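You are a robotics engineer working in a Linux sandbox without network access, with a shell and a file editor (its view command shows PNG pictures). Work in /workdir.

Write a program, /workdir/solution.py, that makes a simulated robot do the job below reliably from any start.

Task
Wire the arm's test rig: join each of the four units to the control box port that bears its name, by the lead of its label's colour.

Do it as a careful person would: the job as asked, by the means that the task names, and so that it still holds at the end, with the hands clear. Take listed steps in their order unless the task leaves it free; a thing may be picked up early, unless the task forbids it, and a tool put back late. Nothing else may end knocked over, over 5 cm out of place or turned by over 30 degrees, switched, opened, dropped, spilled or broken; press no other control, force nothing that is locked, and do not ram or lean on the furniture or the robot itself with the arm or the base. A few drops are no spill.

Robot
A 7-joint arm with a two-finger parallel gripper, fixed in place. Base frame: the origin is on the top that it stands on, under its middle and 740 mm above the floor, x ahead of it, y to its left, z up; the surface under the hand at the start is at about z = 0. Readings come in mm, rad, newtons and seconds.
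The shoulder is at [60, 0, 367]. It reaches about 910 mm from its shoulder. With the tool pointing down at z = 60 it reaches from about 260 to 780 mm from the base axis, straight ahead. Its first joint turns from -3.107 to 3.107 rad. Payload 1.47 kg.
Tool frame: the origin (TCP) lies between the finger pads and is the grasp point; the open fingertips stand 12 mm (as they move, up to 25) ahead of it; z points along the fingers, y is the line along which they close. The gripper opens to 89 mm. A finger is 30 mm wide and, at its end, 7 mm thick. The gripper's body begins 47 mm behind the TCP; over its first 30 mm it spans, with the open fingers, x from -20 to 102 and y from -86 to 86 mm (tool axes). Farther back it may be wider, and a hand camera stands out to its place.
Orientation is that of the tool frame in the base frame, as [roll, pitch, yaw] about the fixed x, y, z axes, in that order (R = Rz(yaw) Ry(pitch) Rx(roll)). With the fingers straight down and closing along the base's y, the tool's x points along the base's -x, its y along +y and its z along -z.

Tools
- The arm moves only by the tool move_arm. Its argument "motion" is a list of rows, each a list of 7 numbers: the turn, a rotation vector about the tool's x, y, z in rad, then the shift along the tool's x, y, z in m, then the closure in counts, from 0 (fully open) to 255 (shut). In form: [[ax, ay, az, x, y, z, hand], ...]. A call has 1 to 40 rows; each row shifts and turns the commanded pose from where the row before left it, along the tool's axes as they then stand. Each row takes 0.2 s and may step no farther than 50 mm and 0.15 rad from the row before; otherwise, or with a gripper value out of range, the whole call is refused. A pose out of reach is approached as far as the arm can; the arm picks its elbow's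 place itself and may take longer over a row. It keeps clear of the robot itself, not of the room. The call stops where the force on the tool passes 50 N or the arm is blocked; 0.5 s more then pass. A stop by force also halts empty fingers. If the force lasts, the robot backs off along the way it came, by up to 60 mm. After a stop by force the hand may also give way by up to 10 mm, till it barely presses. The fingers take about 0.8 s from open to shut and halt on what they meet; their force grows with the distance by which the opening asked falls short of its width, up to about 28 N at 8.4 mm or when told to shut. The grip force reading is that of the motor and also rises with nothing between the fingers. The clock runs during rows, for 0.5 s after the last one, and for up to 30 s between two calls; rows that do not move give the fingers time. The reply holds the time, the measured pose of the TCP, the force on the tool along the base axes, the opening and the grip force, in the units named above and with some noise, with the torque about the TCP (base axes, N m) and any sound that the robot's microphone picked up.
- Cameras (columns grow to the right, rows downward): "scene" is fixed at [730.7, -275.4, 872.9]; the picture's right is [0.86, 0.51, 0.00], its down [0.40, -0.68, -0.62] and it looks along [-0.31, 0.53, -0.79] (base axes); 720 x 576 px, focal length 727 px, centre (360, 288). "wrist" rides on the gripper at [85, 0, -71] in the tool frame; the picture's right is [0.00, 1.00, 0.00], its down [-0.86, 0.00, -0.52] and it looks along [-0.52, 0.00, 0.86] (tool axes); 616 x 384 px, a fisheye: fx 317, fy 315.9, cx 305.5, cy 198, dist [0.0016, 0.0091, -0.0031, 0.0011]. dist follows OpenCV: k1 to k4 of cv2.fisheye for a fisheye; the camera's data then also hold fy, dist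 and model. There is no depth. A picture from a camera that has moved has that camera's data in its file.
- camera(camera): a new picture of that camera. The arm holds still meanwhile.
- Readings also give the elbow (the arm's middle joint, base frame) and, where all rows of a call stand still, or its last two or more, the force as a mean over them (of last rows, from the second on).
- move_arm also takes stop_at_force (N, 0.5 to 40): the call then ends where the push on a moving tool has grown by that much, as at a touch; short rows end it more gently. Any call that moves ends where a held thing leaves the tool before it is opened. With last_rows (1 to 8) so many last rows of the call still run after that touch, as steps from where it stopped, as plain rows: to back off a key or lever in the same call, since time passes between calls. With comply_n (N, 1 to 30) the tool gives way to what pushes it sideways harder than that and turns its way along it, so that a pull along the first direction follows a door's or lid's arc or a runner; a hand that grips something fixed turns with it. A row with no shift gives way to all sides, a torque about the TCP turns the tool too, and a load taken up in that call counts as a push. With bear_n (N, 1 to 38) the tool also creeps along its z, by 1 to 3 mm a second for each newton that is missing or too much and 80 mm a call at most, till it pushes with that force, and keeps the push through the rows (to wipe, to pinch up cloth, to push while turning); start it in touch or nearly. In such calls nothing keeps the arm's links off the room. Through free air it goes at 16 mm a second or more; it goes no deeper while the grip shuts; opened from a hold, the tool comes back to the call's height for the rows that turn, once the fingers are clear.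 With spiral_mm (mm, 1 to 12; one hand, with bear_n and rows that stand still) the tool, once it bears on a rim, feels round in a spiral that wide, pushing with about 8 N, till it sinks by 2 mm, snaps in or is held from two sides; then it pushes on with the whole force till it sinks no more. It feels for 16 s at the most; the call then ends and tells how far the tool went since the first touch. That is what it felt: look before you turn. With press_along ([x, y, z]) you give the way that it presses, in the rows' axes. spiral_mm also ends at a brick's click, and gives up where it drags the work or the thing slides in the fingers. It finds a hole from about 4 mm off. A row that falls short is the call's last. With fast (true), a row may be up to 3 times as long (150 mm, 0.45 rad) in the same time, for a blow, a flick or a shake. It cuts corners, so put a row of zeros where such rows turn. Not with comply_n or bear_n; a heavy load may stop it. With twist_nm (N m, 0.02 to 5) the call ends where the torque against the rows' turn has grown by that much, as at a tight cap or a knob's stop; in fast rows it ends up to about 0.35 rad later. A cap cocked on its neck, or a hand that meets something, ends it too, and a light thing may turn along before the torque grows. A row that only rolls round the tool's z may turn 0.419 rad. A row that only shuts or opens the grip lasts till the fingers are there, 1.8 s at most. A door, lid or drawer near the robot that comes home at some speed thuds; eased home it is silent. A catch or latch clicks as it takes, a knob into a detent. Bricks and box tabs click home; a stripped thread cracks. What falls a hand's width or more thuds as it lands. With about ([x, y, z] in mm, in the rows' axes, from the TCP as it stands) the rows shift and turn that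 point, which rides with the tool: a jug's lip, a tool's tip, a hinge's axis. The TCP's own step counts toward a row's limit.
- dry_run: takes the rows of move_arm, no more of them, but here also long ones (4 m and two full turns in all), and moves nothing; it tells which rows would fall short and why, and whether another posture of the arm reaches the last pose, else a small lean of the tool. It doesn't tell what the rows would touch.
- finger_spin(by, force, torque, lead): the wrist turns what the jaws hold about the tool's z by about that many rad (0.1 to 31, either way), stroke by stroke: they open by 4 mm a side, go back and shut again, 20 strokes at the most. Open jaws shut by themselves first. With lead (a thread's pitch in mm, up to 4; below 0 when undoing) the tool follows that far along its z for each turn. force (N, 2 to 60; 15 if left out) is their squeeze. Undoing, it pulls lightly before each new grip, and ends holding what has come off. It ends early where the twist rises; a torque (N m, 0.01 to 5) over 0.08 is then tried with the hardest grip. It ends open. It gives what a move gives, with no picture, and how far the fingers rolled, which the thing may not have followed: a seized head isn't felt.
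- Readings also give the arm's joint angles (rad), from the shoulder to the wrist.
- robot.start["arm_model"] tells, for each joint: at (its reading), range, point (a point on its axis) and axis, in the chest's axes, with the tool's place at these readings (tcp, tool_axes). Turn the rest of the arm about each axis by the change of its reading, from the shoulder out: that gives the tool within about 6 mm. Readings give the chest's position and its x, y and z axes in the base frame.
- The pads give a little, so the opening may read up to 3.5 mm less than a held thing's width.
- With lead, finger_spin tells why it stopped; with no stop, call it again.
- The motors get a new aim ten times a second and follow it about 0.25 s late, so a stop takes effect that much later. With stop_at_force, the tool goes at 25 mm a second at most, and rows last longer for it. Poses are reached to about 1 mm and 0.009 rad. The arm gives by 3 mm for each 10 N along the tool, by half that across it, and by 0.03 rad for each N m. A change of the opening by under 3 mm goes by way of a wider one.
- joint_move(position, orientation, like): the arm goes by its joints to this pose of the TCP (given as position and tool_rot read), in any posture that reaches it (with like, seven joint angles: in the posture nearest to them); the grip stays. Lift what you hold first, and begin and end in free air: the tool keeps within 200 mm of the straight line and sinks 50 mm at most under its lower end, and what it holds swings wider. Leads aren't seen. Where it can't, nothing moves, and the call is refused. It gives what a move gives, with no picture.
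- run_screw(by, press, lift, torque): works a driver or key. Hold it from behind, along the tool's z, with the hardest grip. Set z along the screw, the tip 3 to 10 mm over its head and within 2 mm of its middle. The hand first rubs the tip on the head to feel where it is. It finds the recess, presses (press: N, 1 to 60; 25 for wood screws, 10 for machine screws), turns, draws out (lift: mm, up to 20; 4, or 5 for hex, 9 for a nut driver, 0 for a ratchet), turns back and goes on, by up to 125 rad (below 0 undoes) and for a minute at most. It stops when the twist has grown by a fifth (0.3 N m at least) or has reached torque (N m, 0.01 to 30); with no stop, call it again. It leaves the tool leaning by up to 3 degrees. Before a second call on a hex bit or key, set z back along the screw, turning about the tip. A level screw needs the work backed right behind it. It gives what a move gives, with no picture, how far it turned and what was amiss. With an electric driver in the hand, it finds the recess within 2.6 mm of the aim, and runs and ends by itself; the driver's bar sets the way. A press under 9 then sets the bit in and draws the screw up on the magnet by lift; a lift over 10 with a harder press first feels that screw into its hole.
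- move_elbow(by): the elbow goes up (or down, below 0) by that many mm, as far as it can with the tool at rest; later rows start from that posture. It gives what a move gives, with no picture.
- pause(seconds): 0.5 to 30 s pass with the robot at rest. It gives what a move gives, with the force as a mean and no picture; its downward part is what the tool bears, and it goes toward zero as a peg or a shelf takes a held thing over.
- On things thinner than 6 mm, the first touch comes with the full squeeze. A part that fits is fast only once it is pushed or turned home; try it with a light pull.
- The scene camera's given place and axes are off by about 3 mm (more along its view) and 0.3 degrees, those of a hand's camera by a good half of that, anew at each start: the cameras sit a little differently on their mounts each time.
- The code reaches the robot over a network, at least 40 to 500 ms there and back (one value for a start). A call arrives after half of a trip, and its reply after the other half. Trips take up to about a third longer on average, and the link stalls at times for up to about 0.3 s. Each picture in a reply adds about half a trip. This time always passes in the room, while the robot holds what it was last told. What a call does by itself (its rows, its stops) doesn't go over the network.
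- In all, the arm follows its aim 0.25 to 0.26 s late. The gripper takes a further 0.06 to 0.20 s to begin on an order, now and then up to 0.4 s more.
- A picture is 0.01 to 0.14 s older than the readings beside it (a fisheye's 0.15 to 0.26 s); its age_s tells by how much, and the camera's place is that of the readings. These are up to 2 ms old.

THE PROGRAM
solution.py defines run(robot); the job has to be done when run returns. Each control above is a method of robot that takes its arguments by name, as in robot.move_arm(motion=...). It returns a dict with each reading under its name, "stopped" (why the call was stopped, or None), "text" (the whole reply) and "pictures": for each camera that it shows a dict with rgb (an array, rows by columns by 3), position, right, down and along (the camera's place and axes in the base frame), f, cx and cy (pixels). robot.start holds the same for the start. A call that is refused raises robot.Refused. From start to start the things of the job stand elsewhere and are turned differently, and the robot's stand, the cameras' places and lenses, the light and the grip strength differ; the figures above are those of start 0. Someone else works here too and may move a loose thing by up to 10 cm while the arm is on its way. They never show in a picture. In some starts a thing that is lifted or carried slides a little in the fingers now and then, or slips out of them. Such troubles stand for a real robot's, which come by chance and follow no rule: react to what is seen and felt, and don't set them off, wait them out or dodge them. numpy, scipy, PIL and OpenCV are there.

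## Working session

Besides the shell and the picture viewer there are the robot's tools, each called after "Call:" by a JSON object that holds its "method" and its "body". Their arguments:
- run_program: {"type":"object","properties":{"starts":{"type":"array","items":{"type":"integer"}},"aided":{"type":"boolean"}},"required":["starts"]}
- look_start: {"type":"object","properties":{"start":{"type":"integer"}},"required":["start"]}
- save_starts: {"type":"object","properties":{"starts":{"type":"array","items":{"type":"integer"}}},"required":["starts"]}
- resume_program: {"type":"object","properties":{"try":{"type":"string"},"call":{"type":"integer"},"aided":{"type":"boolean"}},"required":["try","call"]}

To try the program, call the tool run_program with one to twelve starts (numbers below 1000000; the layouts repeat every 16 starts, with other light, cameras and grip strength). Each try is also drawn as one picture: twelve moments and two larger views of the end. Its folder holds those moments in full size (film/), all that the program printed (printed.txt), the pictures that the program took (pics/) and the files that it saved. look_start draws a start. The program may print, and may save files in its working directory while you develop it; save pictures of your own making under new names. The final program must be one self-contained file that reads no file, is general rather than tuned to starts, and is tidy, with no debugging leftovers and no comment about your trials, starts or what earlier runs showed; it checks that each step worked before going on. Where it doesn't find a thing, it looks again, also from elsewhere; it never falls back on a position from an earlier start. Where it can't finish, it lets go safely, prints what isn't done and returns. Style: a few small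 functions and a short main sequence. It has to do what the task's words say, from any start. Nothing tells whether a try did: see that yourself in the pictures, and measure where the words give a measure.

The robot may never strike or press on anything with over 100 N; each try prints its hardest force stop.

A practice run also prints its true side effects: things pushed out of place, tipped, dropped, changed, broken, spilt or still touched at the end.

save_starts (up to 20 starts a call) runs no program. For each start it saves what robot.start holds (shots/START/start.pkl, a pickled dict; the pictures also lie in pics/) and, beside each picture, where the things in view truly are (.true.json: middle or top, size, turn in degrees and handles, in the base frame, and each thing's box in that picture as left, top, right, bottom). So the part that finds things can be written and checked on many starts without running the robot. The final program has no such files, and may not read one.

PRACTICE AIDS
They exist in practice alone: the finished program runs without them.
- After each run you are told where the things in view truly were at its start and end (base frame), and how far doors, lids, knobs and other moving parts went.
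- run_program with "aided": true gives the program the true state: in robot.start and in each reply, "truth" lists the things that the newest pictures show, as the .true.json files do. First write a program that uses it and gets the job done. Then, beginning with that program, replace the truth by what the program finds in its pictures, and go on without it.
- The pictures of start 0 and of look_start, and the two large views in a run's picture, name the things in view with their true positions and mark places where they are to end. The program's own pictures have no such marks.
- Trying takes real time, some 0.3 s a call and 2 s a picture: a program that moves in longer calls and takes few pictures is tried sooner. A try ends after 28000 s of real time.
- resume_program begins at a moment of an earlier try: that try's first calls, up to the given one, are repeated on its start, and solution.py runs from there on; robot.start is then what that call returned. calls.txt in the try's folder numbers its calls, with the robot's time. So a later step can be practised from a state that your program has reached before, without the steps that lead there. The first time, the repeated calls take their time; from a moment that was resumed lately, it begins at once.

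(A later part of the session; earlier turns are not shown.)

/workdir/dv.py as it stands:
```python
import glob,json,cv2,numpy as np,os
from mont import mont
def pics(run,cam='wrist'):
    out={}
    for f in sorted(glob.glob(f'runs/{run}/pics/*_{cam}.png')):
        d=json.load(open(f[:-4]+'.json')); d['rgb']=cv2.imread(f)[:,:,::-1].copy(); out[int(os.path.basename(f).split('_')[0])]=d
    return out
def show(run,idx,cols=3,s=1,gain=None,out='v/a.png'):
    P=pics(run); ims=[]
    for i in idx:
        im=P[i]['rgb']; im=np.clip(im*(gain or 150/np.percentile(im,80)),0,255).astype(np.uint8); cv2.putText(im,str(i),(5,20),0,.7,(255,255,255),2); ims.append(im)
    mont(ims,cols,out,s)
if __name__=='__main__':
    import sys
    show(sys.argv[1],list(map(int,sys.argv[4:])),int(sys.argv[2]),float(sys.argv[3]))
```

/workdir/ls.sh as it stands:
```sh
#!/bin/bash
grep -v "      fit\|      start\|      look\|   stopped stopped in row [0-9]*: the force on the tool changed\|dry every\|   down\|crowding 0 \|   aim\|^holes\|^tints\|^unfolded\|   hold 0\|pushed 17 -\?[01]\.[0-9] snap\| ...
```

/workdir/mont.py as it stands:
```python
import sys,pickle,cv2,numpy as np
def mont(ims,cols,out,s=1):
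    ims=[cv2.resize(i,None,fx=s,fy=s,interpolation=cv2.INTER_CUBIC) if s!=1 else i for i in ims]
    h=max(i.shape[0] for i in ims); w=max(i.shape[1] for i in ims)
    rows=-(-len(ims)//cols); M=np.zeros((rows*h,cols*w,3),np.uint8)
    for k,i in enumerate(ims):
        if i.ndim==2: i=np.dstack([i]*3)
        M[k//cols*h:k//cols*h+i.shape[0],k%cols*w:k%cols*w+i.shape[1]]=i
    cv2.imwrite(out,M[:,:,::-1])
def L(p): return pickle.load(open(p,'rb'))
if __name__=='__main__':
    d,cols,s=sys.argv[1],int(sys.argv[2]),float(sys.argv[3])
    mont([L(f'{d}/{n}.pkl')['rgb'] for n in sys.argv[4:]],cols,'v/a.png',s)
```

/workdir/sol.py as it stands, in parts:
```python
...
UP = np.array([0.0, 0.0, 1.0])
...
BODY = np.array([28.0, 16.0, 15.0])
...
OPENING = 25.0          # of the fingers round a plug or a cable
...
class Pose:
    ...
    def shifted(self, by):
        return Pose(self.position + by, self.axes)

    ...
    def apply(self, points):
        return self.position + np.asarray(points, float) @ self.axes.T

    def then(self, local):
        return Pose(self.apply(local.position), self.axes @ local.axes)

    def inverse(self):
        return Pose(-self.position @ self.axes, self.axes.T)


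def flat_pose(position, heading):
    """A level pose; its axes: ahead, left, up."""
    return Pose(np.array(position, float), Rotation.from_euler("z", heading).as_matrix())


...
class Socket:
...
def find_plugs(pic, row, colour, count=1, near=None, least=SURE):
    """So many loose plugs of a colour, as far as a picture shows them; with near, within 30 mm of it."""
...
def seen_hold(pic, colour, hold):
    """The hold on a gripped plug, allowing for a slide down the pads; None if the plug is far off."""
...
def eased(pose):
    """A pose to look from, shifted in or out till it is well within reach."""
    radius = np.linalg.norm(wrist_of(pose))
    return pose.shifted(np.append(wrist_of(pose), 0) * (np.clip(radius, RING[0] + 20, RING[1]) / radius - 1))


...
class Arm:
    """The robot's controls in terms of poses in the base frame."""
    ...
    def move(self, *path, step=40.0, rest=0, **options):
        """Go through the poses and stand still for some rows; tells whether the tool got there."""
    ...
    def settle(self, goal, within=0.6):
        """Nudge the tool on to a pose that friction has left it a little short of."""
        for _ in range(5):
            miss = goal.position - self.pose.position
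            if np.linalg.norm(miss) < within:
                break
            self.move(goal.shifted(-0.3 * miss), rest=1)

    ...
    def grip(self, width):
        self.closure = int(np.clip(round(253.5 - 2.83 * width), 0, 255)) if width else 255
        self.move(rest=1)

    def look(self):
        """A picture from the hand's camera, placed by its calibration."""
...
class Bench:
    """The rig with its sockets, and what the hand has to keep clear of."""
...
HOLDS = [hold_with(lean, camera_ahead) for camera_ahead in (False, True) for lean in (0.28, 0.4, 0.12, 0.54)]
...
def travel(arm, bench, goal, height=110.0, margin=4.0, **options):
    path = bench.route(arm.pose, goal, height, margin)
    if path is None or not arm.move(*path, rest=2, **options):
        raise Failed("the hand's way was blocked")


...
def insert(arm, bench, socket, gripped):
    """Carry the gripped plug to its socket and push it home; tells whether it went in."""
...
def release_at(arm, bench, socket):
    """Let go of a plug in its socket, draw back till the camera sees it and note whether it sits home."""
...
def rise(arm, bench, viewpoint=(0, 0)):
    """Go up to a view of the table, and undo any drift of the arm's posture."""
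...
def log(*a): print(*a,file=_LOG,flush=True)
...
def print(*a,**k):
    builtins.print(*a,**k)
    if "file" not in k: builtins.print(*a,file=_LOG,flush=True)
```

View /workdir/v/a.png

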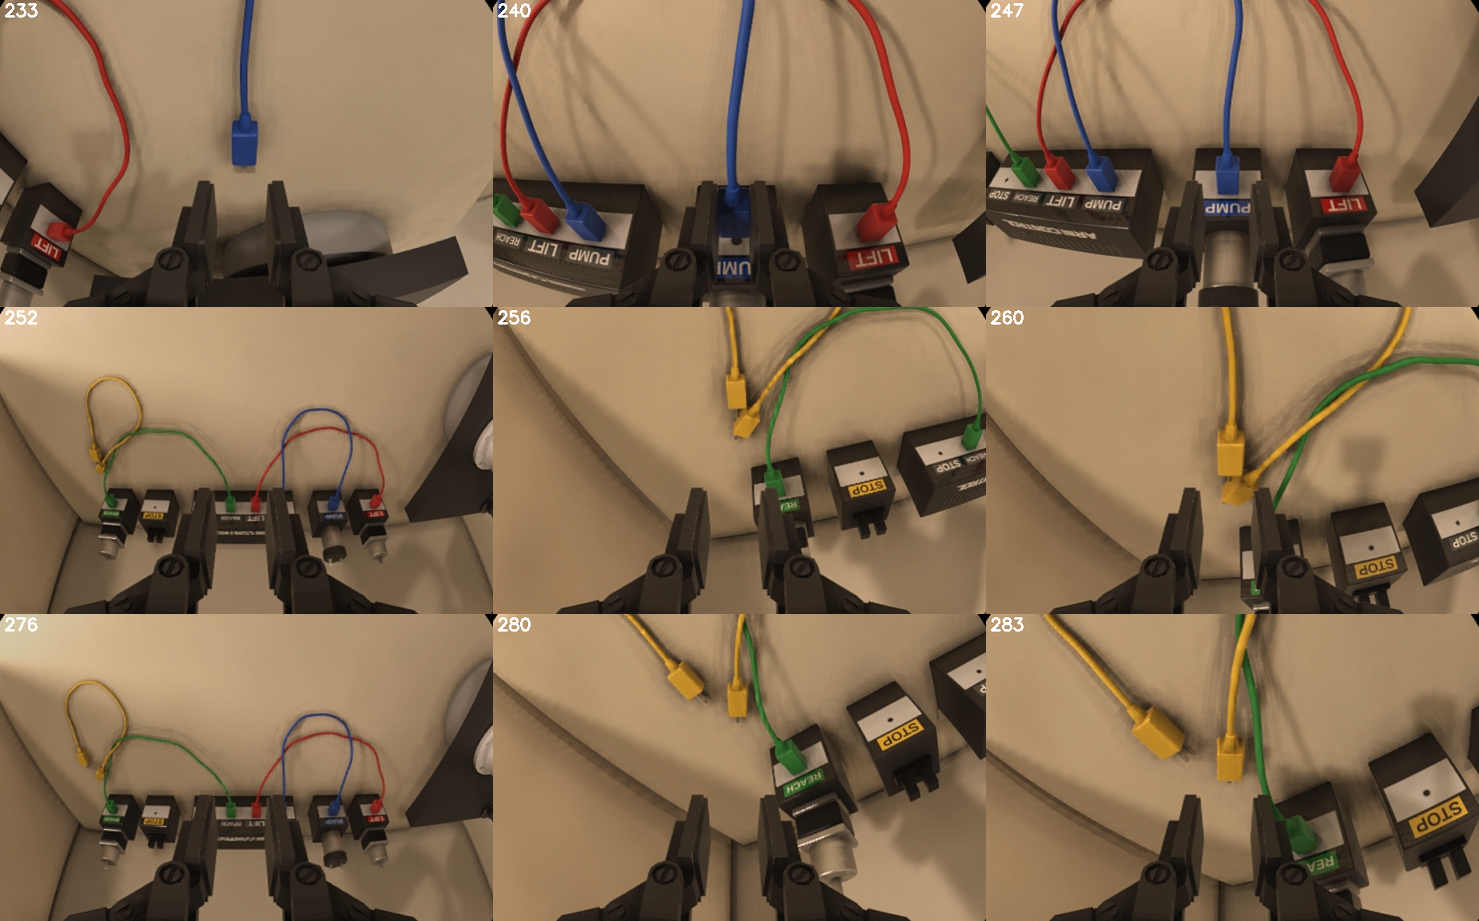

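```bash
cd /workdir && python3 dv.py 026_start11 3 0.8 291 302 312 317 320 334 382 387 390 393 412 415 
```

```text
(no output)
```

View /workdir/v/a.png

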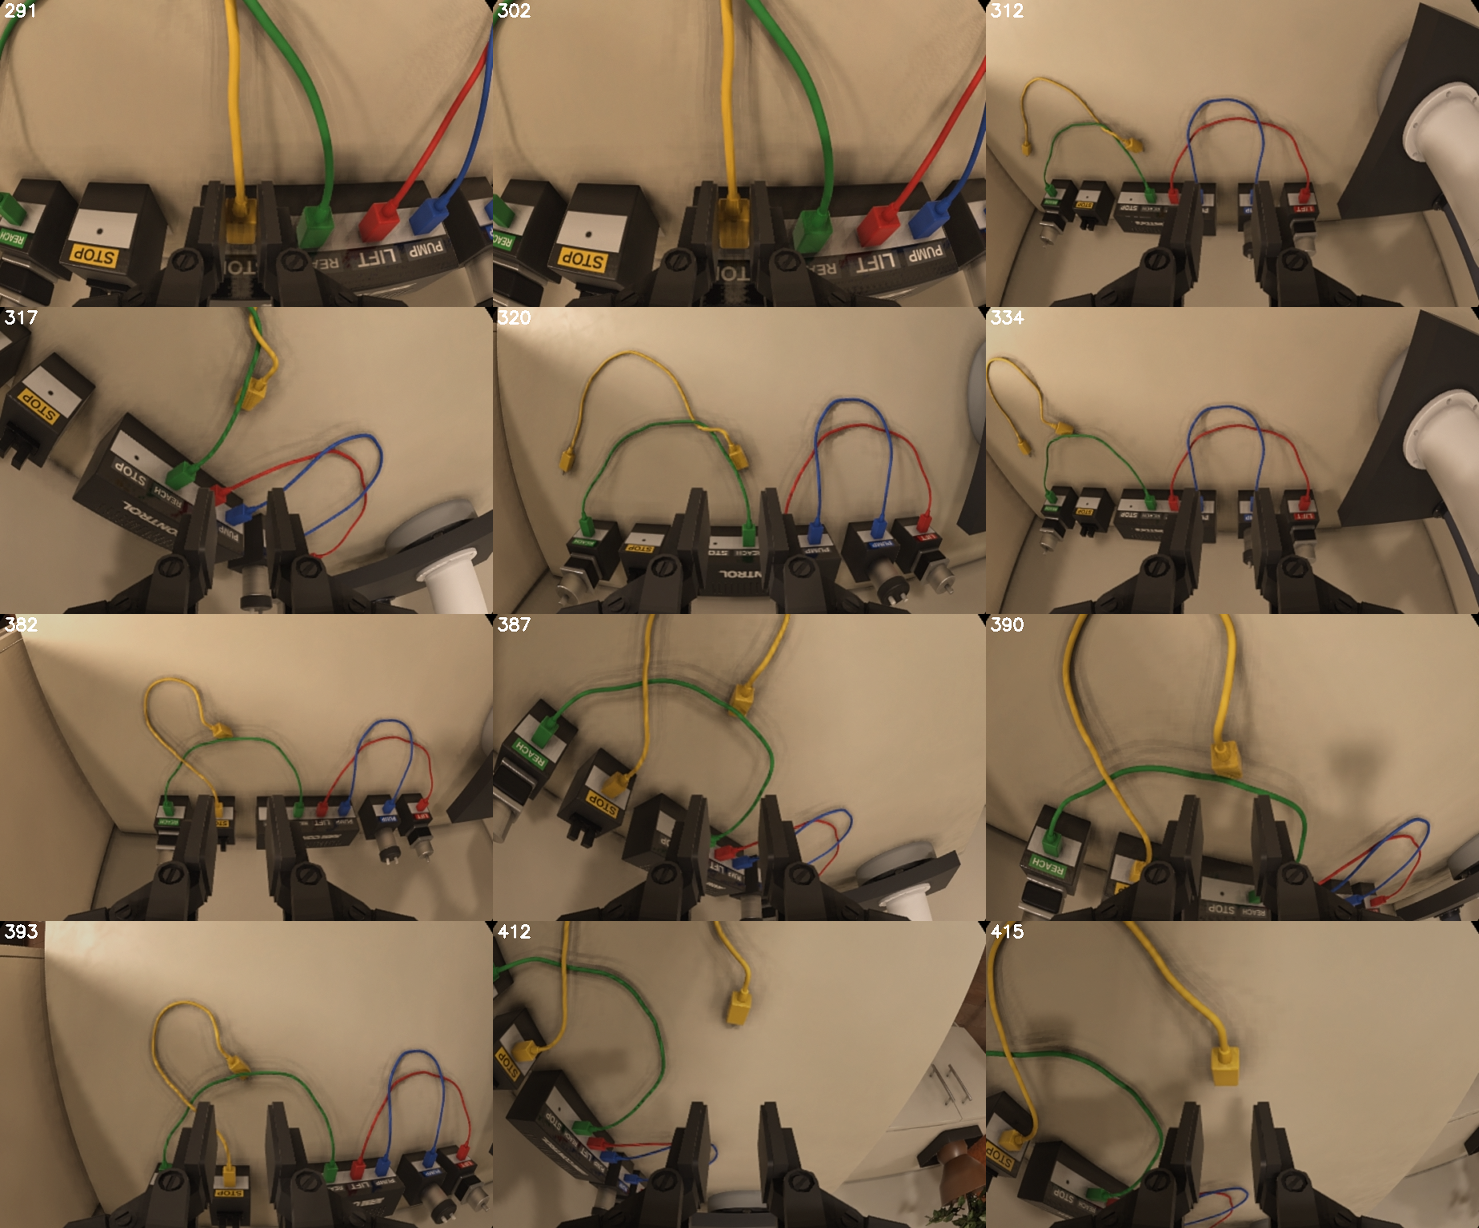

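```bash
cd /workdir && cat > crop.py <<'E'
import sys,cv2,numpy as np
from dv import pics
from mont import mont
def crops(items,box=(235,130,375,330),cols=6,s=2.0):
    ims=[];C={}
    for run,i in items:
        P=C.setdefault(run,None) or pics(run); C[run]=P
        im=P[i]['rgb']; im=np.clip(im*(150/np.percentile(im,80)),0,255).astype(np.uint8)[box[1]:box[3],box[0]:box[2]].copy()
        im=cv2.resize(im,None,fx=s,fy=s,interpolation=cv2.INTER_CUBIC)
        cv2.putText(im,str(i),(5,20),0,.7,(255,255,255),2); ims.append(im)
    mont(ims,cols,'v/a.png',1)
if __name__=='__main__':
    crops([(sys.argv[1],int(i)) for i in sys.argv[2:]],cols=5)
E
python3 crop.py 026_start11 233 240 283 291 302 341 349 415 424 434; ./ls.sh 026_start11 160 | tail -32
```

```text
   pushed 17 11.6 None [-11.56   0.07   2.55] [-0.1, -1.8, 1.4] 15.8 3038.9 roll 0.002 0.0
      held 0.58 [-1.63  1.63] 0.8 [-11.22   0.    19.59]
   pushed 17 11.7 None [-11.68  -0.1   -1.82] [0.5, -1.7, 1.3] 15.8 3045.5 roll 0.003 0.0
      held 0.58 [-1.63  1.63] 0.8 [-11.22   0.    19.59]
   pushed 17 11.8 None [-11.83   0.81  -0.27] [0.1, -1.4, -0.2] 15.8 3055.9 roll -0.0 0.0
      held 0.57 [-1.63  2.44] 1.2 [-11.22   0.    19.59]
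   pushed 17 12.1 None [-12.05  -1.96   0.3 ] [1.0, -0.6, -0.9] 15.8 3062.3 roll 0.001 0.0
Setback: the yellow plug did not go in.
      seat yellow -3.0 -0.23
step 3099.8 yellow [472.24 114.73] 111 -66 39 0.57
   plans 28 737
   tow yellow [575.38   9.87   4.5 ] -134 [609.99  45.96   4.5 ] 154
   shut 3.2 27.8 [-0.2, 0.5, -0.6]
step 3136.2 yellow [492.49 168.01] 104 -66 40 0.56
   crowding 375 [67, 182, 375]
   plans 28 854
   tow yellow [541.05  65.93   4.5 ] 95 [575.91 -54.11   4.5 ] 110
   shut 3.3 28.2 [0.4, -0.4, -0.2]
Setback: the yellow cable could not be drawn.
step 3172.4 yellow [550.    64.68] 124 -66 41 0.75
   crowding 6 [0, 3, 6]
      held 0.63 [-1.63 -7.32] -3.5 [-11.38   0.    19.48]
   pushed 17 4.3 None [-4.31 -0.52  0.85] [-0.2, -1.3, 0.9] 15.8 3209.6 roll 0.004 0.0
   pushed 27 2.1 None [-2.12  0.29  2.05] [-1.9, -1.0, 2.2] 15.8 3212.2 roll 0.002 0.0
      held 0.63 [-1.63 -8.14] -3.9 [-11.38   0.    19.48]
   pushed 17 0.5 None [-0.48  0.65  1.4 ] [-0.2, -0.2, -0.3] 15.8 3220.7 roll 0.001 0.0
   pushed 27 -0.7 None [0.72 0.46 1.6 ] [-1.0, -1.4, -0.1] 15.8 3223.7 roll 0.012 0.0
      seat yellow 11.5 0.52
      seat yellow 3.0 0.82
      seat yellow 10.5 0.52
All four leads are plugged in.
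END 3284.8
```

View /workdir/v/a.png

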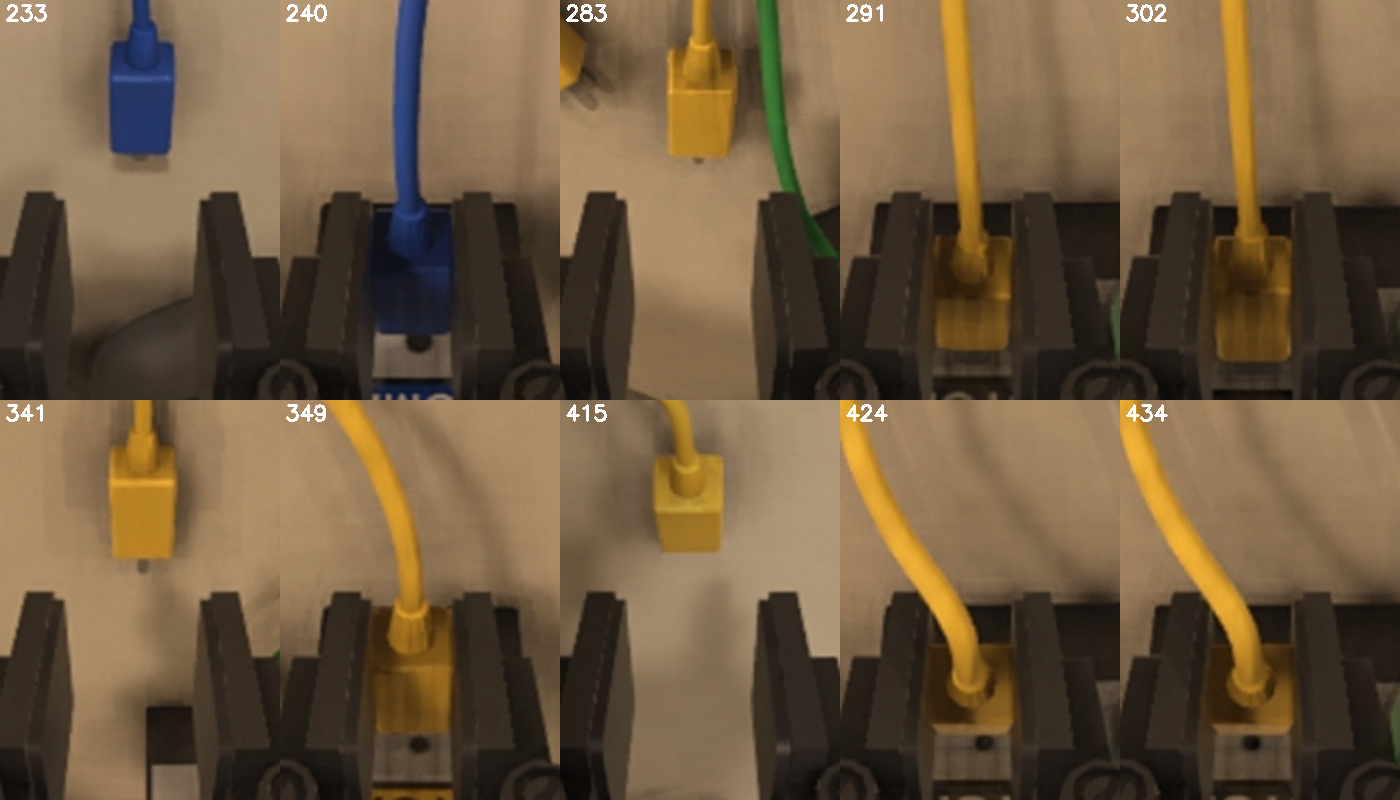

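```bash
cd /workdir && for r in 026_start58 026_start7; do ./ls.sh $r 150; ls runs/$r/pics/*_wrist.png | sed 's/.*\///; s/_wrist.png//' | sort -n | tail -6 | tr '\n' ' '; echo; done; cat x5.py; cat x3.py | head -30
```

```text
fit [ 0.63  1.26  1.56 -1.96 -1.13 -0.72] rms 0.05 [451.2 334.2   0. ] 89.94 [[0.0, -255.1], [0.0, -165.0], [-0.0, -66.0], [-0.1, -22.0], [-0.0, 22.0]
step 37.2 red [433.44 194.49] 89 255 0 0.78
step 98.9 red [515.9  196.72] 43 22 0 0.76
   crowding 9 [1, 4, 9]
   shut 25.3 0.5 [-0.8, 0.0, 1.1]
   plans 0 0
Setback: no way was found to draw the red plug into the open.
step 132.0 red [513.26 190.74] 3 22 1 0.72
   hold 4
   crowding 5 [0, 1, 5]
      held 0.77 [0.  3.4] 3.3 [-10.59   0.    23.15]
   pushed 17 2.2 snap [-2.15 -0.54  0.39] [0.9, -0.2, 1.1] 15.8 168.5 roll -0.003 -0.0
step 187.3 green [494.73 268.29] 92 -22 0 0.67
step 233.6 green [584.4 278.1] 96 -255 0 0.66
      seat yellow 1.0 -0.27
      seat yellow -3.0 -0.23
      seat blue -2.5 -0.23
      seat blue 1.0 -0.26
step 300.9 blue [296.68 254.87] 83 66 0 0.72
      held 0.66 [ 0.83 -2.48] -1.2 [-11.33  -0.    19.66]
step 345.6 blue [209.98 269.37] 109 165 0 0.67
   crowding 340 [17, 109, 340]
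   plans 28 441
   tow blue [250.29 165.36   4.5 ] 121 [354.75  57.72   4.5 ] 128
   shut 3.2 27.9 [0.3, 0.0, 0.4]
step 386.9 blue [312.75 144.37] 153 165 1 0.73
      held 0.69 [-0.82 -2.45] -1.2 [-12.8    0.    19.93]
step 436.4 yellow [708.66 188.07] 52 -66 0 0.77
step 493.1 yellow [717.47 251.6 ] 37 -165 0 0.69
   shut 14.9 28.1 [0.0, 1.1, 1.6]
All four leads are plugged in.
END 558.5
325 332 336 339 342 345 
fit [ 0.68  2.18  1.2  -1.39 -0.83  1.36] rms 0.07 [451.  334.9   0. ] 89.96 [[-0.1, -255.0], [-0.0, -165.1], [0.0, -66.1], [0.0, -22.1], [0.1, 22.0],
step 37.1 red [412.34 211.16] 60 22 0 0.77
step 81.2 red [337.35 274.  ] 51 255 0 0.74
   stopped stopped in row 5: the held thing left the tool; the commanded pose is now the measured one [325.65 263.94  90.73] [-0.2, 0.0, -0.4]
Setback: the hand's way was blocked.
step 111.0 red [329.99 295.94] 75 255 1 0.76
   stopped stopped in row 2: the arm was blocked (arm near the robot's body); the commanded pose is now the measured one [195.69 278.49 115.67] [-0.2,
step 161.2 green [512.06 285.5 ] 90 -22 0 0.7
      held 0.76 [ 0.   -4.12] -1.9 [-11.39   0.    19.69]
step 205.0 green [602.02 292.01] 80 -255 0 0.68
      seat yellow 1.5 -0.27
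      seat yellow -3.0 -0.23
      seat blue -3.0 -0.24
      seat blue 0.0 -0.27
step 267.6 blue [188.91 197.31] 124 66 0 0.75
step 318.6 blue [184.35 248.66] 146 165 0 0.67
step 363.4 yellow [615.42 195.27] 57 -66 0 0.7
   crowding 101 [52, 74, 101]
   plans 28 1239
   tow yellow [579.59 141.54   4.5 ] 53 [623.18  80.51   4.5 ] 102
   shut 3.5 27.9 [0.3, 1.3, 0.9]
step 409.8 yellow [608.2  143.02] 104 -66 1 0.78
step 461.4 yellow [694.35 161.6 ] 26 -165 0 0.75
All four leads are plugged in.
END 531.5
317 327 331 334 337 340 

def run(robot):
    arm = Arm(robot)
    x = np.array([-0.5, 0.49, -1.12, -3.45, 1.78, -0.72])
    arm.mount_error = Pose(x[:3], Rotation.from_rotvec(x[3:6] / 500).as_matrix())
    row = flat_pose([553.7, -11.1, 0], np.radians(45.01))
    cols = "green yellow yellow green red blue blue red".split()
    sockets = [Socket(row.then(flat_pose([0, l, 45], 0)), c in ("red", "green"), c, True) for l, c in zip((-255.1, -165.1, -66, -21.9, 22.1, 66.2, 165.2, 255.1), cols)]
    bench = Bench(row, sockets)
    arm.grip(OPENING)
    arm.look()
    s = sockets[0]
    for lean, dist in ((0.4, 200), (0.3, 200), (0.15, 160)):
        travel(arm, bench, arm.viewing(s.pose.position - 14 * bench.inward, bench.heading, lean, dist))
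        gap = seating_gap(arm.look(), s)
    reseat(arm, bench, s, gap or 2)
    inspect(arm, bench, 0.4)
    rise(arm, bench)

def run(robot):
    arm = Arm(robot)
    row = find_row(Picture(robot.start["pictures"]["scene"]))
    if row.position[1] > 0:
        row, left = flat_pose([450.7, 235.9, 0], np.pi / 2), 255
    else:
        row, left = flat_pose([335.8, -451.7, 0], 0), -255
    arm.unfold(overview(row)); arm.look(); arm.grip(16)
    socket = Socket(row.then(flat_pose([0, left, 45], 0)), True)
    lying = flat_pose(UP * 7.5, 0)
    for rev in (0, 1):
      for lean in (0.1, 0.26, 0.38, 0.5, 0.62, 0.75):
        g = plug_grasp(Plug("red", lying), lean)
        if rev: g = Pose(g.position, hand_axes(np.pi, -lean))
        held = g.inverse().then(lying)
        for roll in (0, 0.04, 0.08):
            s = Socket(socket.pose.then(Pose(np.zeros(3), Rotation.from_euler("x", roll * np.sign(left)).as_matrix())), True)
            if left < 0: s = Socket(socket.pose.then(Pose(np.zeros(3), Rotation.from_euler("x", -roll).as_matrix())), True)
            a, b = tool_at(s, held, 22), tool_at(s, held, -6)
            mid = Pose(arm.pose.position, hand_axes(heading_of(row.axes[:, 0]) + 1.6 * rev, 0))
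            r = robot.dry_run(motion=arm._rows([mid, a.at_least(200), a, b], 120))
            print(rev, lean, roll, r["text"][:200])
    if left > 0:
        for dx in (0, -5, -10, -15, -20, -30, -50):
            g = plug_grasp(Plug("red", lying), 0.26); held = g.inverse().then(lying)
            a = tool_at(socket, held, 22, -dx)
            print(dx, a.position, robot.dry_run(motion=arm._rows([a.at_least(200), a], 120))["text"][:200])
        a = tool_at(socket, held, 22, -12)
        arm.move(a.at_least(200), a.at_least(110), rest=1)
```

```bash
cd /workdir && python3 - <<'E'
from dv import pics
from mont import mont
import numpy as np,cv2
ims=[]
for run,idx in (('026_start58',(332,336,339,342,345)),('026_start7',(331,334,337,340))):
    P=pics(run)
    for i in idx:
        im=P[i]['rgb']; im=np.clip(im*(150/np.percentile(im,80)),0,255).astype(np.uint8); cv2.putText(im,run[4:]+' '+str(i),(5,20),0,.7,(255,255,255),2); ims.append(im)
mont(ims,3,'v/a.png',0.85)
E
```

```text
(no output)
```

View /workdir/v/a.png

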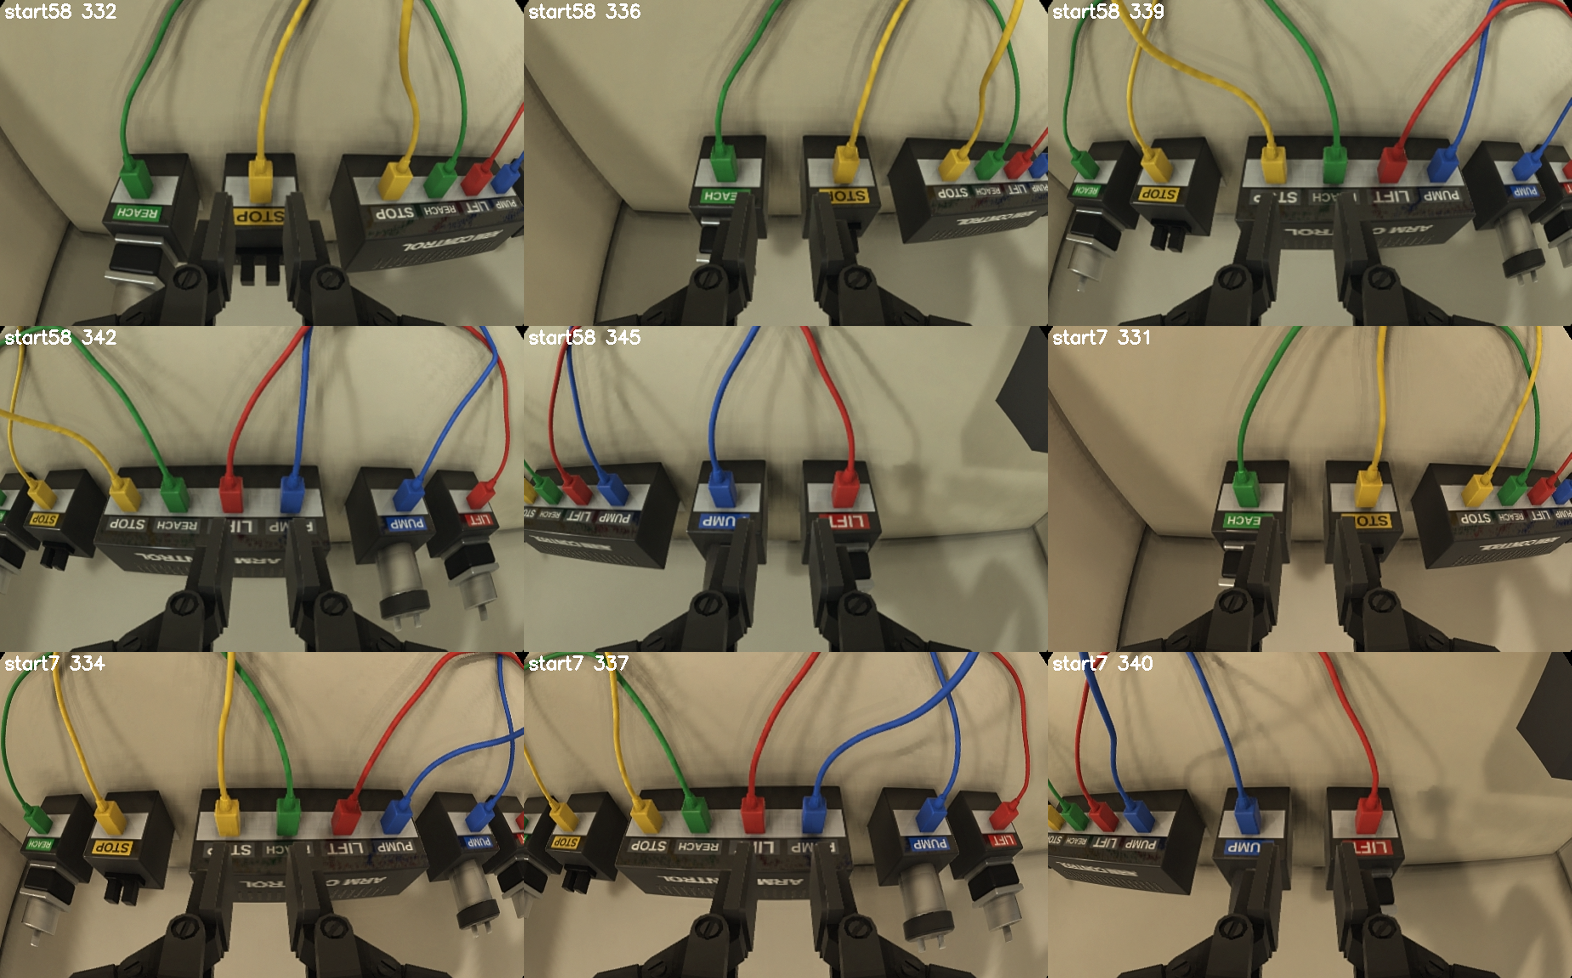

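```bash
cd /workdir && python3 - <<'E'
import glob,re,os,collections
rows=[]
for d in sorted(glob.glob('runs/0[12]*')):
    f=d+'/log.txt' if os.path.exists(d+'/log.txt') else d+'/printed.txt'
    if not os.path.exists(f): continue
    col=None;w=None;held=[];push=[]
    def flush():
        if w: rows.append((d[5:],col,w,held[:],push[:]))
    for l in open(f):
        if l.startswith('step'):
            flush(); p=l.split(); col=p[2]; w=None; held=[]; push=[]
        m=re.match(r'\s+shut ([\d.]+)',l)
        if m and 10<float(m[1])<20: w=float(m[1])
        m=re.match(r'\s+held ([\d.-]+) \[([^\]]*)\] ([\d.-]+)',l)
        if m: held.append((float(m[1]),float(m[3])))
        m=re.match(r'\s+pushed (\d+) ([\d.-]+) (\w+)',l)
        if m: push.append((float(m[2]),m[3]))
    flush()
print(len(rows))
print(collections.Counter((r[1] in('red','green'),round(r[2]*2)/2) for r in rows))
for r in rows:
    if r[0]!='026_start11' and (r[2]<15.35 or r[2]>16.5 or (r[4] and r[4][0][0]>8) or (r[3] and r[3][0][0]<0.6)): print(r)
E
```

```text
560
Counter({(False, 16.0): 285, (True, 16.0): 207, (False, 16.5): 21, (False, 15.5): 18, (True, 15.5): 14, (True, 16.5): 12, (False, 15.0): 2, (False, 17.0): 1})
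('013_start7', "[('green',", 16.8, [], [])
('014_start9', 'green', 16.0, [(0.78, -0.4), (0.77, -0.4), (0.79, -0.4), (0.77, -0.4), (0.78, -0.8)], [(18.7, 'None'), (18.6, 'None'), (19.2, 'None'), (14.0, 'None'), (14.0, 'None')])
('014_start9', 'green', 16.0, [(0.77, -0.4), (0.77, -0.4), (0.77, -0.4), (0.78, -0.8), (0.79, -0.4)], [(19.2, 'None'), (19.9, 'None'), (12.9, 'None'), (13.6, 'None'), (19.1, 'None')])
('014_start9', 'green', 16.0, [(0.75, 0.0), (0.76, 0.4), (0.77, 0.4), (0.76, 0.0), (0.76, 0.0)], [(14.4, 'None'), (17.6, 'None'), (12.9, 'None'), (13.6, 'None'), (18.6, 'None')])
('014_start9', 'green', 15.9, [(0.77, 0.0), (0.76, -0.4), (0.75, -0.4), (0.77, 0.0), (0.76, -0.4)], [(18.2, 'None'), (18.7, 'None'), (19.2, 'None'), (13.1, 'None'), (13.2, 'None')])
('014_start9', 'green', 15.8, [(0.76, 0.0), (0.78, 0.0), (0.8, 0.0), (0.76, 0.0), (0.77, 0.0)], [(13.9, 'None'), (14.0, 'None'), (13.9, 'None'), (15.2, 'None'), (13.8, 'None')])
('014_start9', 'green', 16.2, [(0.76, 0.0), (0.77, 0.0), (0.81, 0.0), (0.77, 0.0), (0.78, 0.0)], [(13.7, 'None'), (13.0, 'None'), (13.5, 'None'), (13.6, 'None'), (13.4, 'None')])
('014_start9', 'green', 16.0, [(0.78, 0.0), (0.77, 0.0), (0.78, 0.0), (0.78, 0.0), (0.8, 0.0)], [(13.5, 'None'), (18.5, 'None'), (19.5, 'None'), (15.2, 'None'), (15.3, 'None')])
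('014_start9', 'green', 16.1, [(0.73, -0.4), (0.77, -0.4), (0.76, -0.4), (0.77, -0.4), (0.77, -0.4)], [(19.1, 'None'), (13.8, 'None'), (19.3, 'None'), (13.9, 'None'), (14.5, 'None')])
('014_start9', 'green', 16.0, [(0.78, 0.0), (0.77, 0.0), (0.79, 0.0), (0.78, 0.0), (0.79, 0.0)], [(19.5, 'None'), (19.1, 'None'), (13.7, 'None'), (16.7, 'None'), (14.3, 'None')])
('014_start9', 'green', 16.1, [(0.79, 0.0), (0.78, -0.4), (0.78, 0.0), (0.76, -0.4), (0.8, 0.0)], [(13.8, 'None'), (13.5, 'None'), (18.6, 'None'), (13.3, 'None'), (14.2, 'None')])
('014_start9', 'green', 15.9, [(0.76, 0.0), (0.74, 0.0), (0.77, 0.0), (0.75, 0.0), (0.75, 0.0)], [(20.0, 'None'), (13.8, 'None'), (14.8, 'None'), (15.9, 'None'), (20.3, 'None')])
('014_start9', 'green', 15.9, [(0.79, 0.0), (0.78, 0.0), (0.77, -0.4), (0.77, -0.4), (0.79, -0.4)], [(14.3, 'None'), (19.1, 'None'), (13.8, 'None'), (13.3, 'None'), (14.1, 'None')])
('016_start10', 'red', 16.0, [(0.78, 4.1), (0.8, 4.1)], [(14.1, 'None'), (2.8, 'snap')])
('016_start14', 'red', 15.8, [(0.78, -0.4), (0.78, -0.4)], [(13.2, 'None'), (0.3, 'snap')])
('016_start14', 'yellow', 16.0, [(0.82, 0.0), (0.82, 0.4)], [(14.5, 'None'), (0.4, 'snap')])
('017_start12', 'blue', 16.2, [(0.79, 0.0), (0.78, 0.0)], [(11.1, 'None'), (1.5, 'snap')])
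('017_start5', 'yellow', 15.7, [(0.87, 0.8), (0.87, 0.8), (0.87, 0.8)], [(12.3, 'None'), (11.9, 'None'), (2.2, 'None'), (-2.0, 'snap')])
('018_start2014', 'red', 16.2, [(0.58, 0.4)], [(1.6, 'snap')])
('018_start2014', 'yellow', 16.6, [(0.84, 0.4)], [(-0.1, 'snap')])
('019_start0', 'blue', 16.6, [], [])
('019_start14', 'green', 15.6, [(0.73, 0.0), (0.8, 0.4)], [(11.6, 'None'), (0.4, 'snap')])
('023_start3015', 'red', 16.0, [(0.55, -0.8)], [(0.4, 'snap')])
('023_start700025', 'green', 15.9, [(0.75, 0.0), (0.74, 0.0)], [(13.4, 'None'), (0.3, 'snap')])
('023_start700025', 'yellow', 15.9, [(0.83, 0.4), (0.85, 0.0)], [(12.2, 'None'), (0.5, 'snap')])
('025_start60006', 'green', 16.4, [(0.59, 3.9), (0.54, 4.2)], [(13.3, 'None'), (2.6, 'snap'), (1.8, 'None'), (1.6, 'None'), (4.6, 'None'), (1.1, 'None')])
('026_start58', 'yellow', 14.9, [(0.83, 0.4)], [(-0.8, 'snap')])
('026_start7', 'blue', 15.2, [(0.73, 0.4)], [(-0.5, 'snap')])
```

```bash
cd /workdir && python3 - <<'E'
from dv import pics
from mont import mont
import numpy as np,cv2
ims=[]
P=pics('026_start11')
for i in (28,96,101,104,114,122,127,132,135,144,152,157):
    im=P[i]['rgb']; im=np.clip(im*(150/np.percentile(im,80)),0,255).astype(np.uint8); cv2.putText(im,str(i),(5,20),0,.7,(255,255,255),2); ims.append(im)
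mont(ims,3,'v/a.png',0.85)
E
```

```text
(no output)
```

View /workdir/v/a.png

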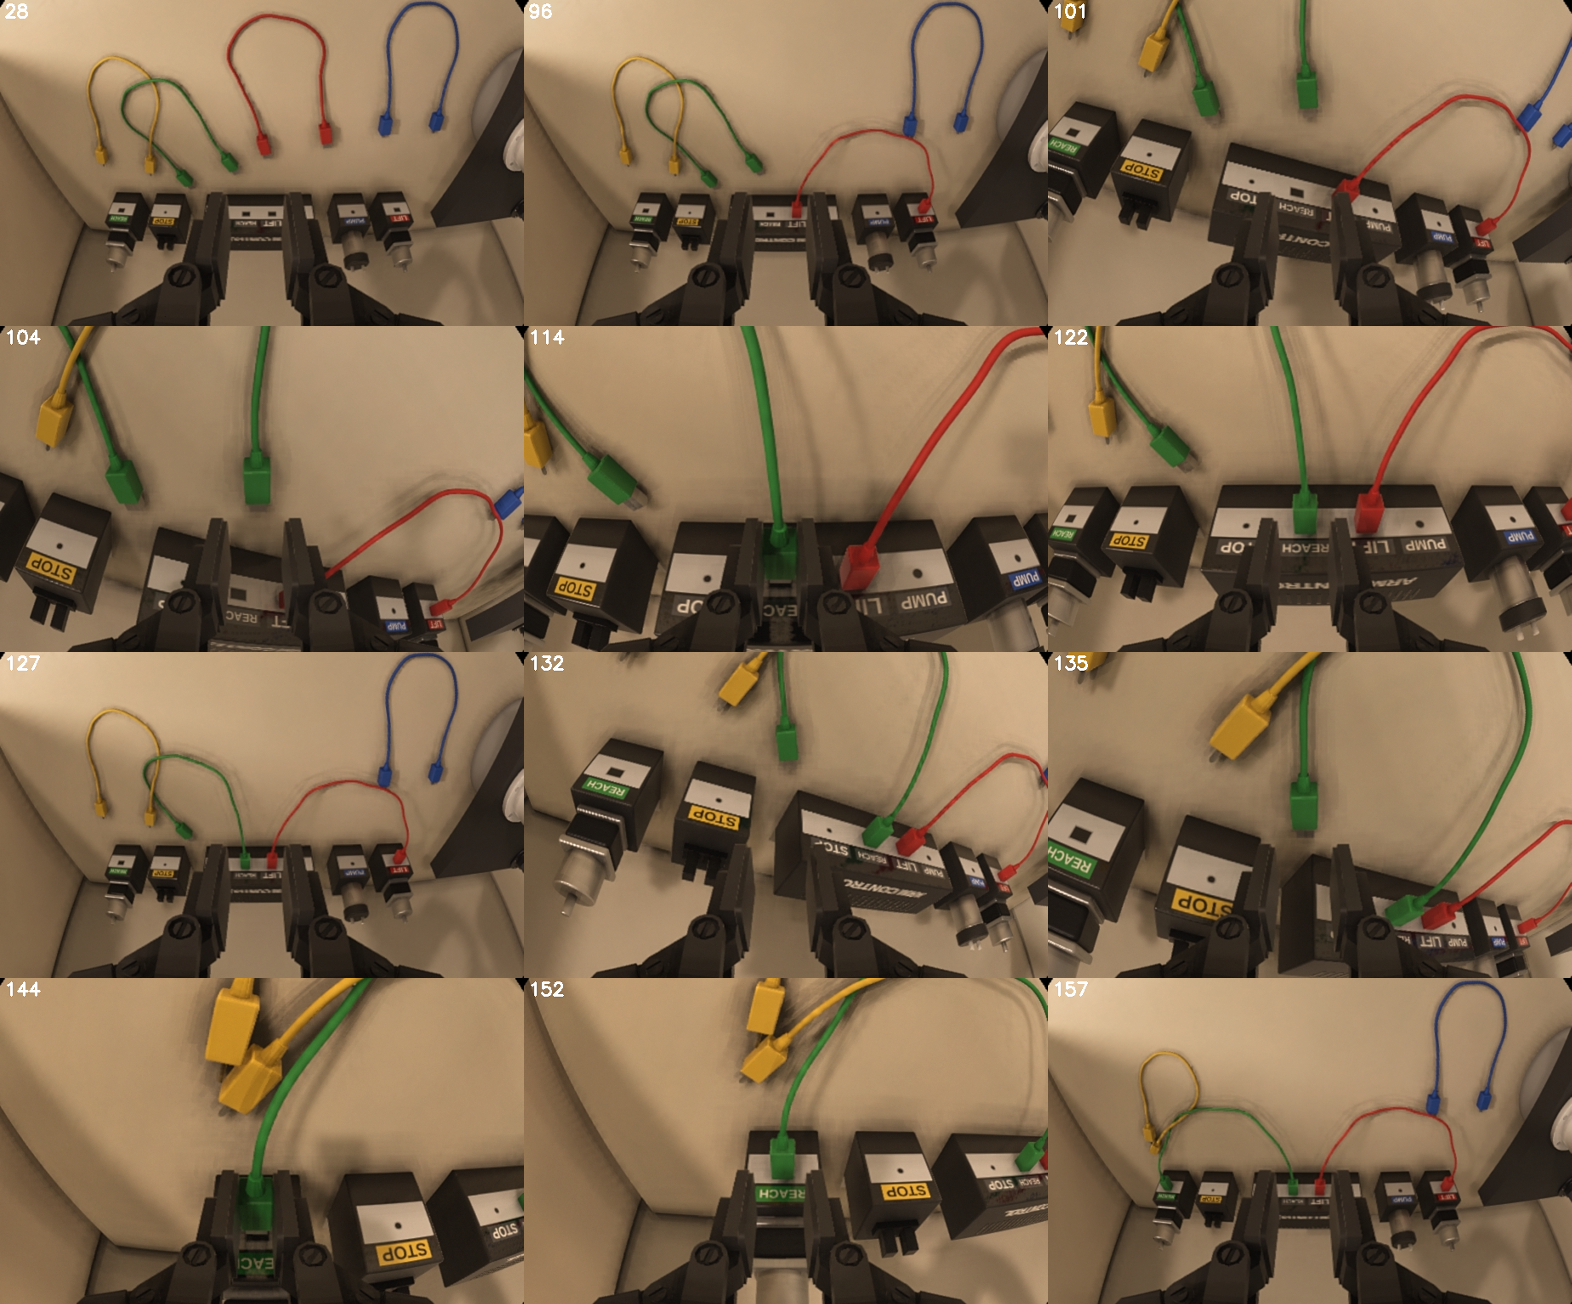

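```bash
cd /workdir && cp -r src src_026 && cat build.py && sed -n '405,420p' runs/026_start11/calls.txt | cut -c1-150 && cat > x6.py <<'E'

def press_flat(arm):
    low = arm.pose
    arm.move(low.shifted(7 * UP), rest=1)
    arm.grip(BODY[1] - 2)
    print("light", arm.width, arm.reply["gripper_force"], arm.pose.position - low.position)
    arm.look()
    arm.move(low.shifted(-4 * UP), step=2.0, stop_at_force=15)
    print("pressed", arm.width, arm.reply["gripper_force"], arm.pose.position - low.position, arm.reply["force"], arm.reply["stopped"])


def run(robot):
    arm = Arm(robot)
    x = np.array([1.23, 1.48, -0.48, -1.03, 1.18, 0.52])
    arm.mount_error = Pose(x[:3], Rotation.from_rotvec(x[3:6] / 500).as_matrix())
    row = flat_pose([451.2, 235.7, 0], np.radians(89.92))
    cols = "green yellow yellow green red blue blue red".split()
    sockets = [Socket(row.then(flat_pose([0, l, 45], 0)), c in ("red", "green"), c, True) for l, c in zip((-255.1, -165.1, -66, -21.9, 22.1, 66.2, 165.2, 255.1), cols)]
    sockets[2].filled = False
    bench = Bench(row, sockets)
    arm.grip(OPENING)
    arm.look()
    rise(arm, bench)
    view = arm.look()
    plug = find_plugs(view, row, "yellow")[0]
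    hold = HOLDS[0]
    for height in (125, 50, 50):
        travel(arm, bench, eased(plug.pose.then(hold).shifted(height * UP)))
        plug.pose = find_plugs(arm.look(), row, "yellow", near=plug.pose.position)[0].pose
    grasp = plug.pose.then(hold)
    arm.move(grasp.shifted(20 * UP), step=5.0, rest=1, stop_at_force=3.5)
    arm.settle(grasp.shifted(20 * UP), 0.8)
    arm.move(grasp.shifted(-3 * UP), step=3.0, stop_at_force=3.5)
    arm.look()
    press_flat(arm)
    arm.look()
    arm.grip(0)
    print("shut", arm.width, arm.reply["force"])
    gripped = Pose(plug.pose.inverse().apply(arm.pose.position) * [1, 0, 1], hold.axes)
    print(seen_hold(arm.look(), "yellow", gripped))
    arm.move(arm.pose.shifted(40 * UP), rest=2)
    print(seen_hold(arm.look(), "yellow", gripped))
    print(insert(arm, bench, sockets[2], gripped))
    release_at(arm, bench, sockets[2])
E
python3 build.py x6.py
```

```text
import sys,glob
parts=[open(f).read() for f in sorted(glob.glob('src/*.py'))]
s=''.join(parts)
if sys.argv[1]=='final':
    s=''.join(l for l in s.splitlines(True) if '# DEV' not in l).rstrip()+'\n'
else:
    s+='\nimport pickle\nnp.set_printoptions(suppress=True,linewidth=200,precision=2,legacy="1.25")\n_LOG=open("log.txt","w")\ndef log(*a): print(*a,file=_LOG,flush=True)\nimport builtins\ndef print(*a,**k):\n    builtins.print(*a,**k)\n    if "file" not in k: builtins.print(*a,file=_LOG,flush=True)\n'
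    open('sol.py','w').write(s)
    if sys.argv[1]!='dev': s+=open(sys.argv[1]).read()
open('solution.py','w').write(s)
405 703.0 s move_arm
406 705.9 s move_arm
407 707.0 s move_arm
408 708.1 s pause
409 708.1 s camera
410 709.3 s move_arm
411 712.0 s move_arm
412 713.5 s move_arm
413 721.4 s move_arm
414 723.0 s move_arm
415 724.0 s move_arm
416 724.9 s move_arm
417 725.7 s move_arm
418 726.7 s move_arm
419 729.3 s move_arm
420 730.2 s joint_move
```

```bash
cd /workdir && awk '$2>625 && $2<650' runs/026_start11/calls.txt
```

```text
357 625.2 s move_arm
358 629.4 s move_arm
359 630.5 s move_arm
360 631.5 s move_arm
361 634.2 s move_arm
362 635.0 s joint_move
363 636.0 s pause
364 636.1 s camera
365 638.2 s dry_run
366 642.5 s move_arm
367 643.6 s pause
368 643.6 s camera
369 647.2 s move_arm
370 648.3 s pause
371 648.3 s camera
```

Call:
{"method": "resume_program", "body": {"try": "026_start11", "call": 363}}

```text
start 11: the program ran to its end; ended at 713 s after 57 calls; force stops 0; side effects: none; picture: runs/027_start11/film.png
truly, at the start (base frame, mm): red lead middle [426.0, -6.0, 3.0]; red plug middle [355.0, 92.0, 8.0], turned 14.0 degrees; red plug middle [442.0, 114.0, 8.0], turned 14.0 degrees; blue lead middle [239.0, -45.0, 3.0]; blue plug middle [178.0, 58.0, 8.0], turned 9.0 degrees; blue plug middle [267.0, 72.0, 8.0], turned 9.0 degrees; yellow lead middle [642.0, 34.0, 3.0]; yellow plug middle [716.0, 131.0, 8.0], turned -15.0 degrees; yellow plug middle [629.0, 154.0, 8.0], turned -16.0 degrees; green lead middle [584.0, 68.0, 4.0]; green plug middle [574.0, 188.0, 8.0], turned 25.0 degrees; green plug middle [495.0, 150.0, 8.0], turned 26.0 degrees
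truly, at the end (base frame, mm): red lead middle [312.0, 126.0, 22.0]; red plug middle [195.0, 222.0, 45.0], turned 0.0 degrees; red plug middle [428.0, 222.0, 45.0], turned 0.0 degrees; blue lead middle [335.0, 113.0, 23.0]; blue plug middle [285.0, 221.0, 45.0], turned 0.0 degrees; blue plug middle [384.0, 221.0, 45.0], turned 0.0 degrees; yellow lead middle [585.0, 106.0, 12.0]; yellow plug middle [612.0, 197.0, 8.0], turned 25.0 degrees; yellow plug middle [516.0, 218.0, 45.0], turned 0.0 degrees; green lead middle [589.0, 127.0, 17.0]; green plug middle [705.0, 222.0, 45.0], turned -1.0 degrees; green plug middle [472.0, 222.0, 45.0], turned 0.0 degrees
truly, parts that move: left wardrobe door turns from 0 (shut) to 100 (open) degrees: 0 at the start, 0 to 0 on the way, 0 at the end
light 16.0 4.3 [ 0.4 -0.2  6.6]
pressed 16.0 4.2 [ 1.13 -0.46 -0.21] [-0.8, -1.6, 6.7] None
shut 16.0 [-0.9, -1.4, 8.4]
Pose(position=array([-12.77,  -0.  ,  19.43]), axes=array([[-0.96,  0.  ,  0.28],
       [ 0.  ,  1.  ,  0.  ],
       [-0.28,  0.  , -0.96]]))
Pose(position=array([-12.77,  -0.  ,  19.43]), axes=array([[-0.96,  0.  ,  0.28],
       [ 0.  ,  1.  ,  0.  ],
       [-0.28,  0.  , -0.96]]))
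True
```

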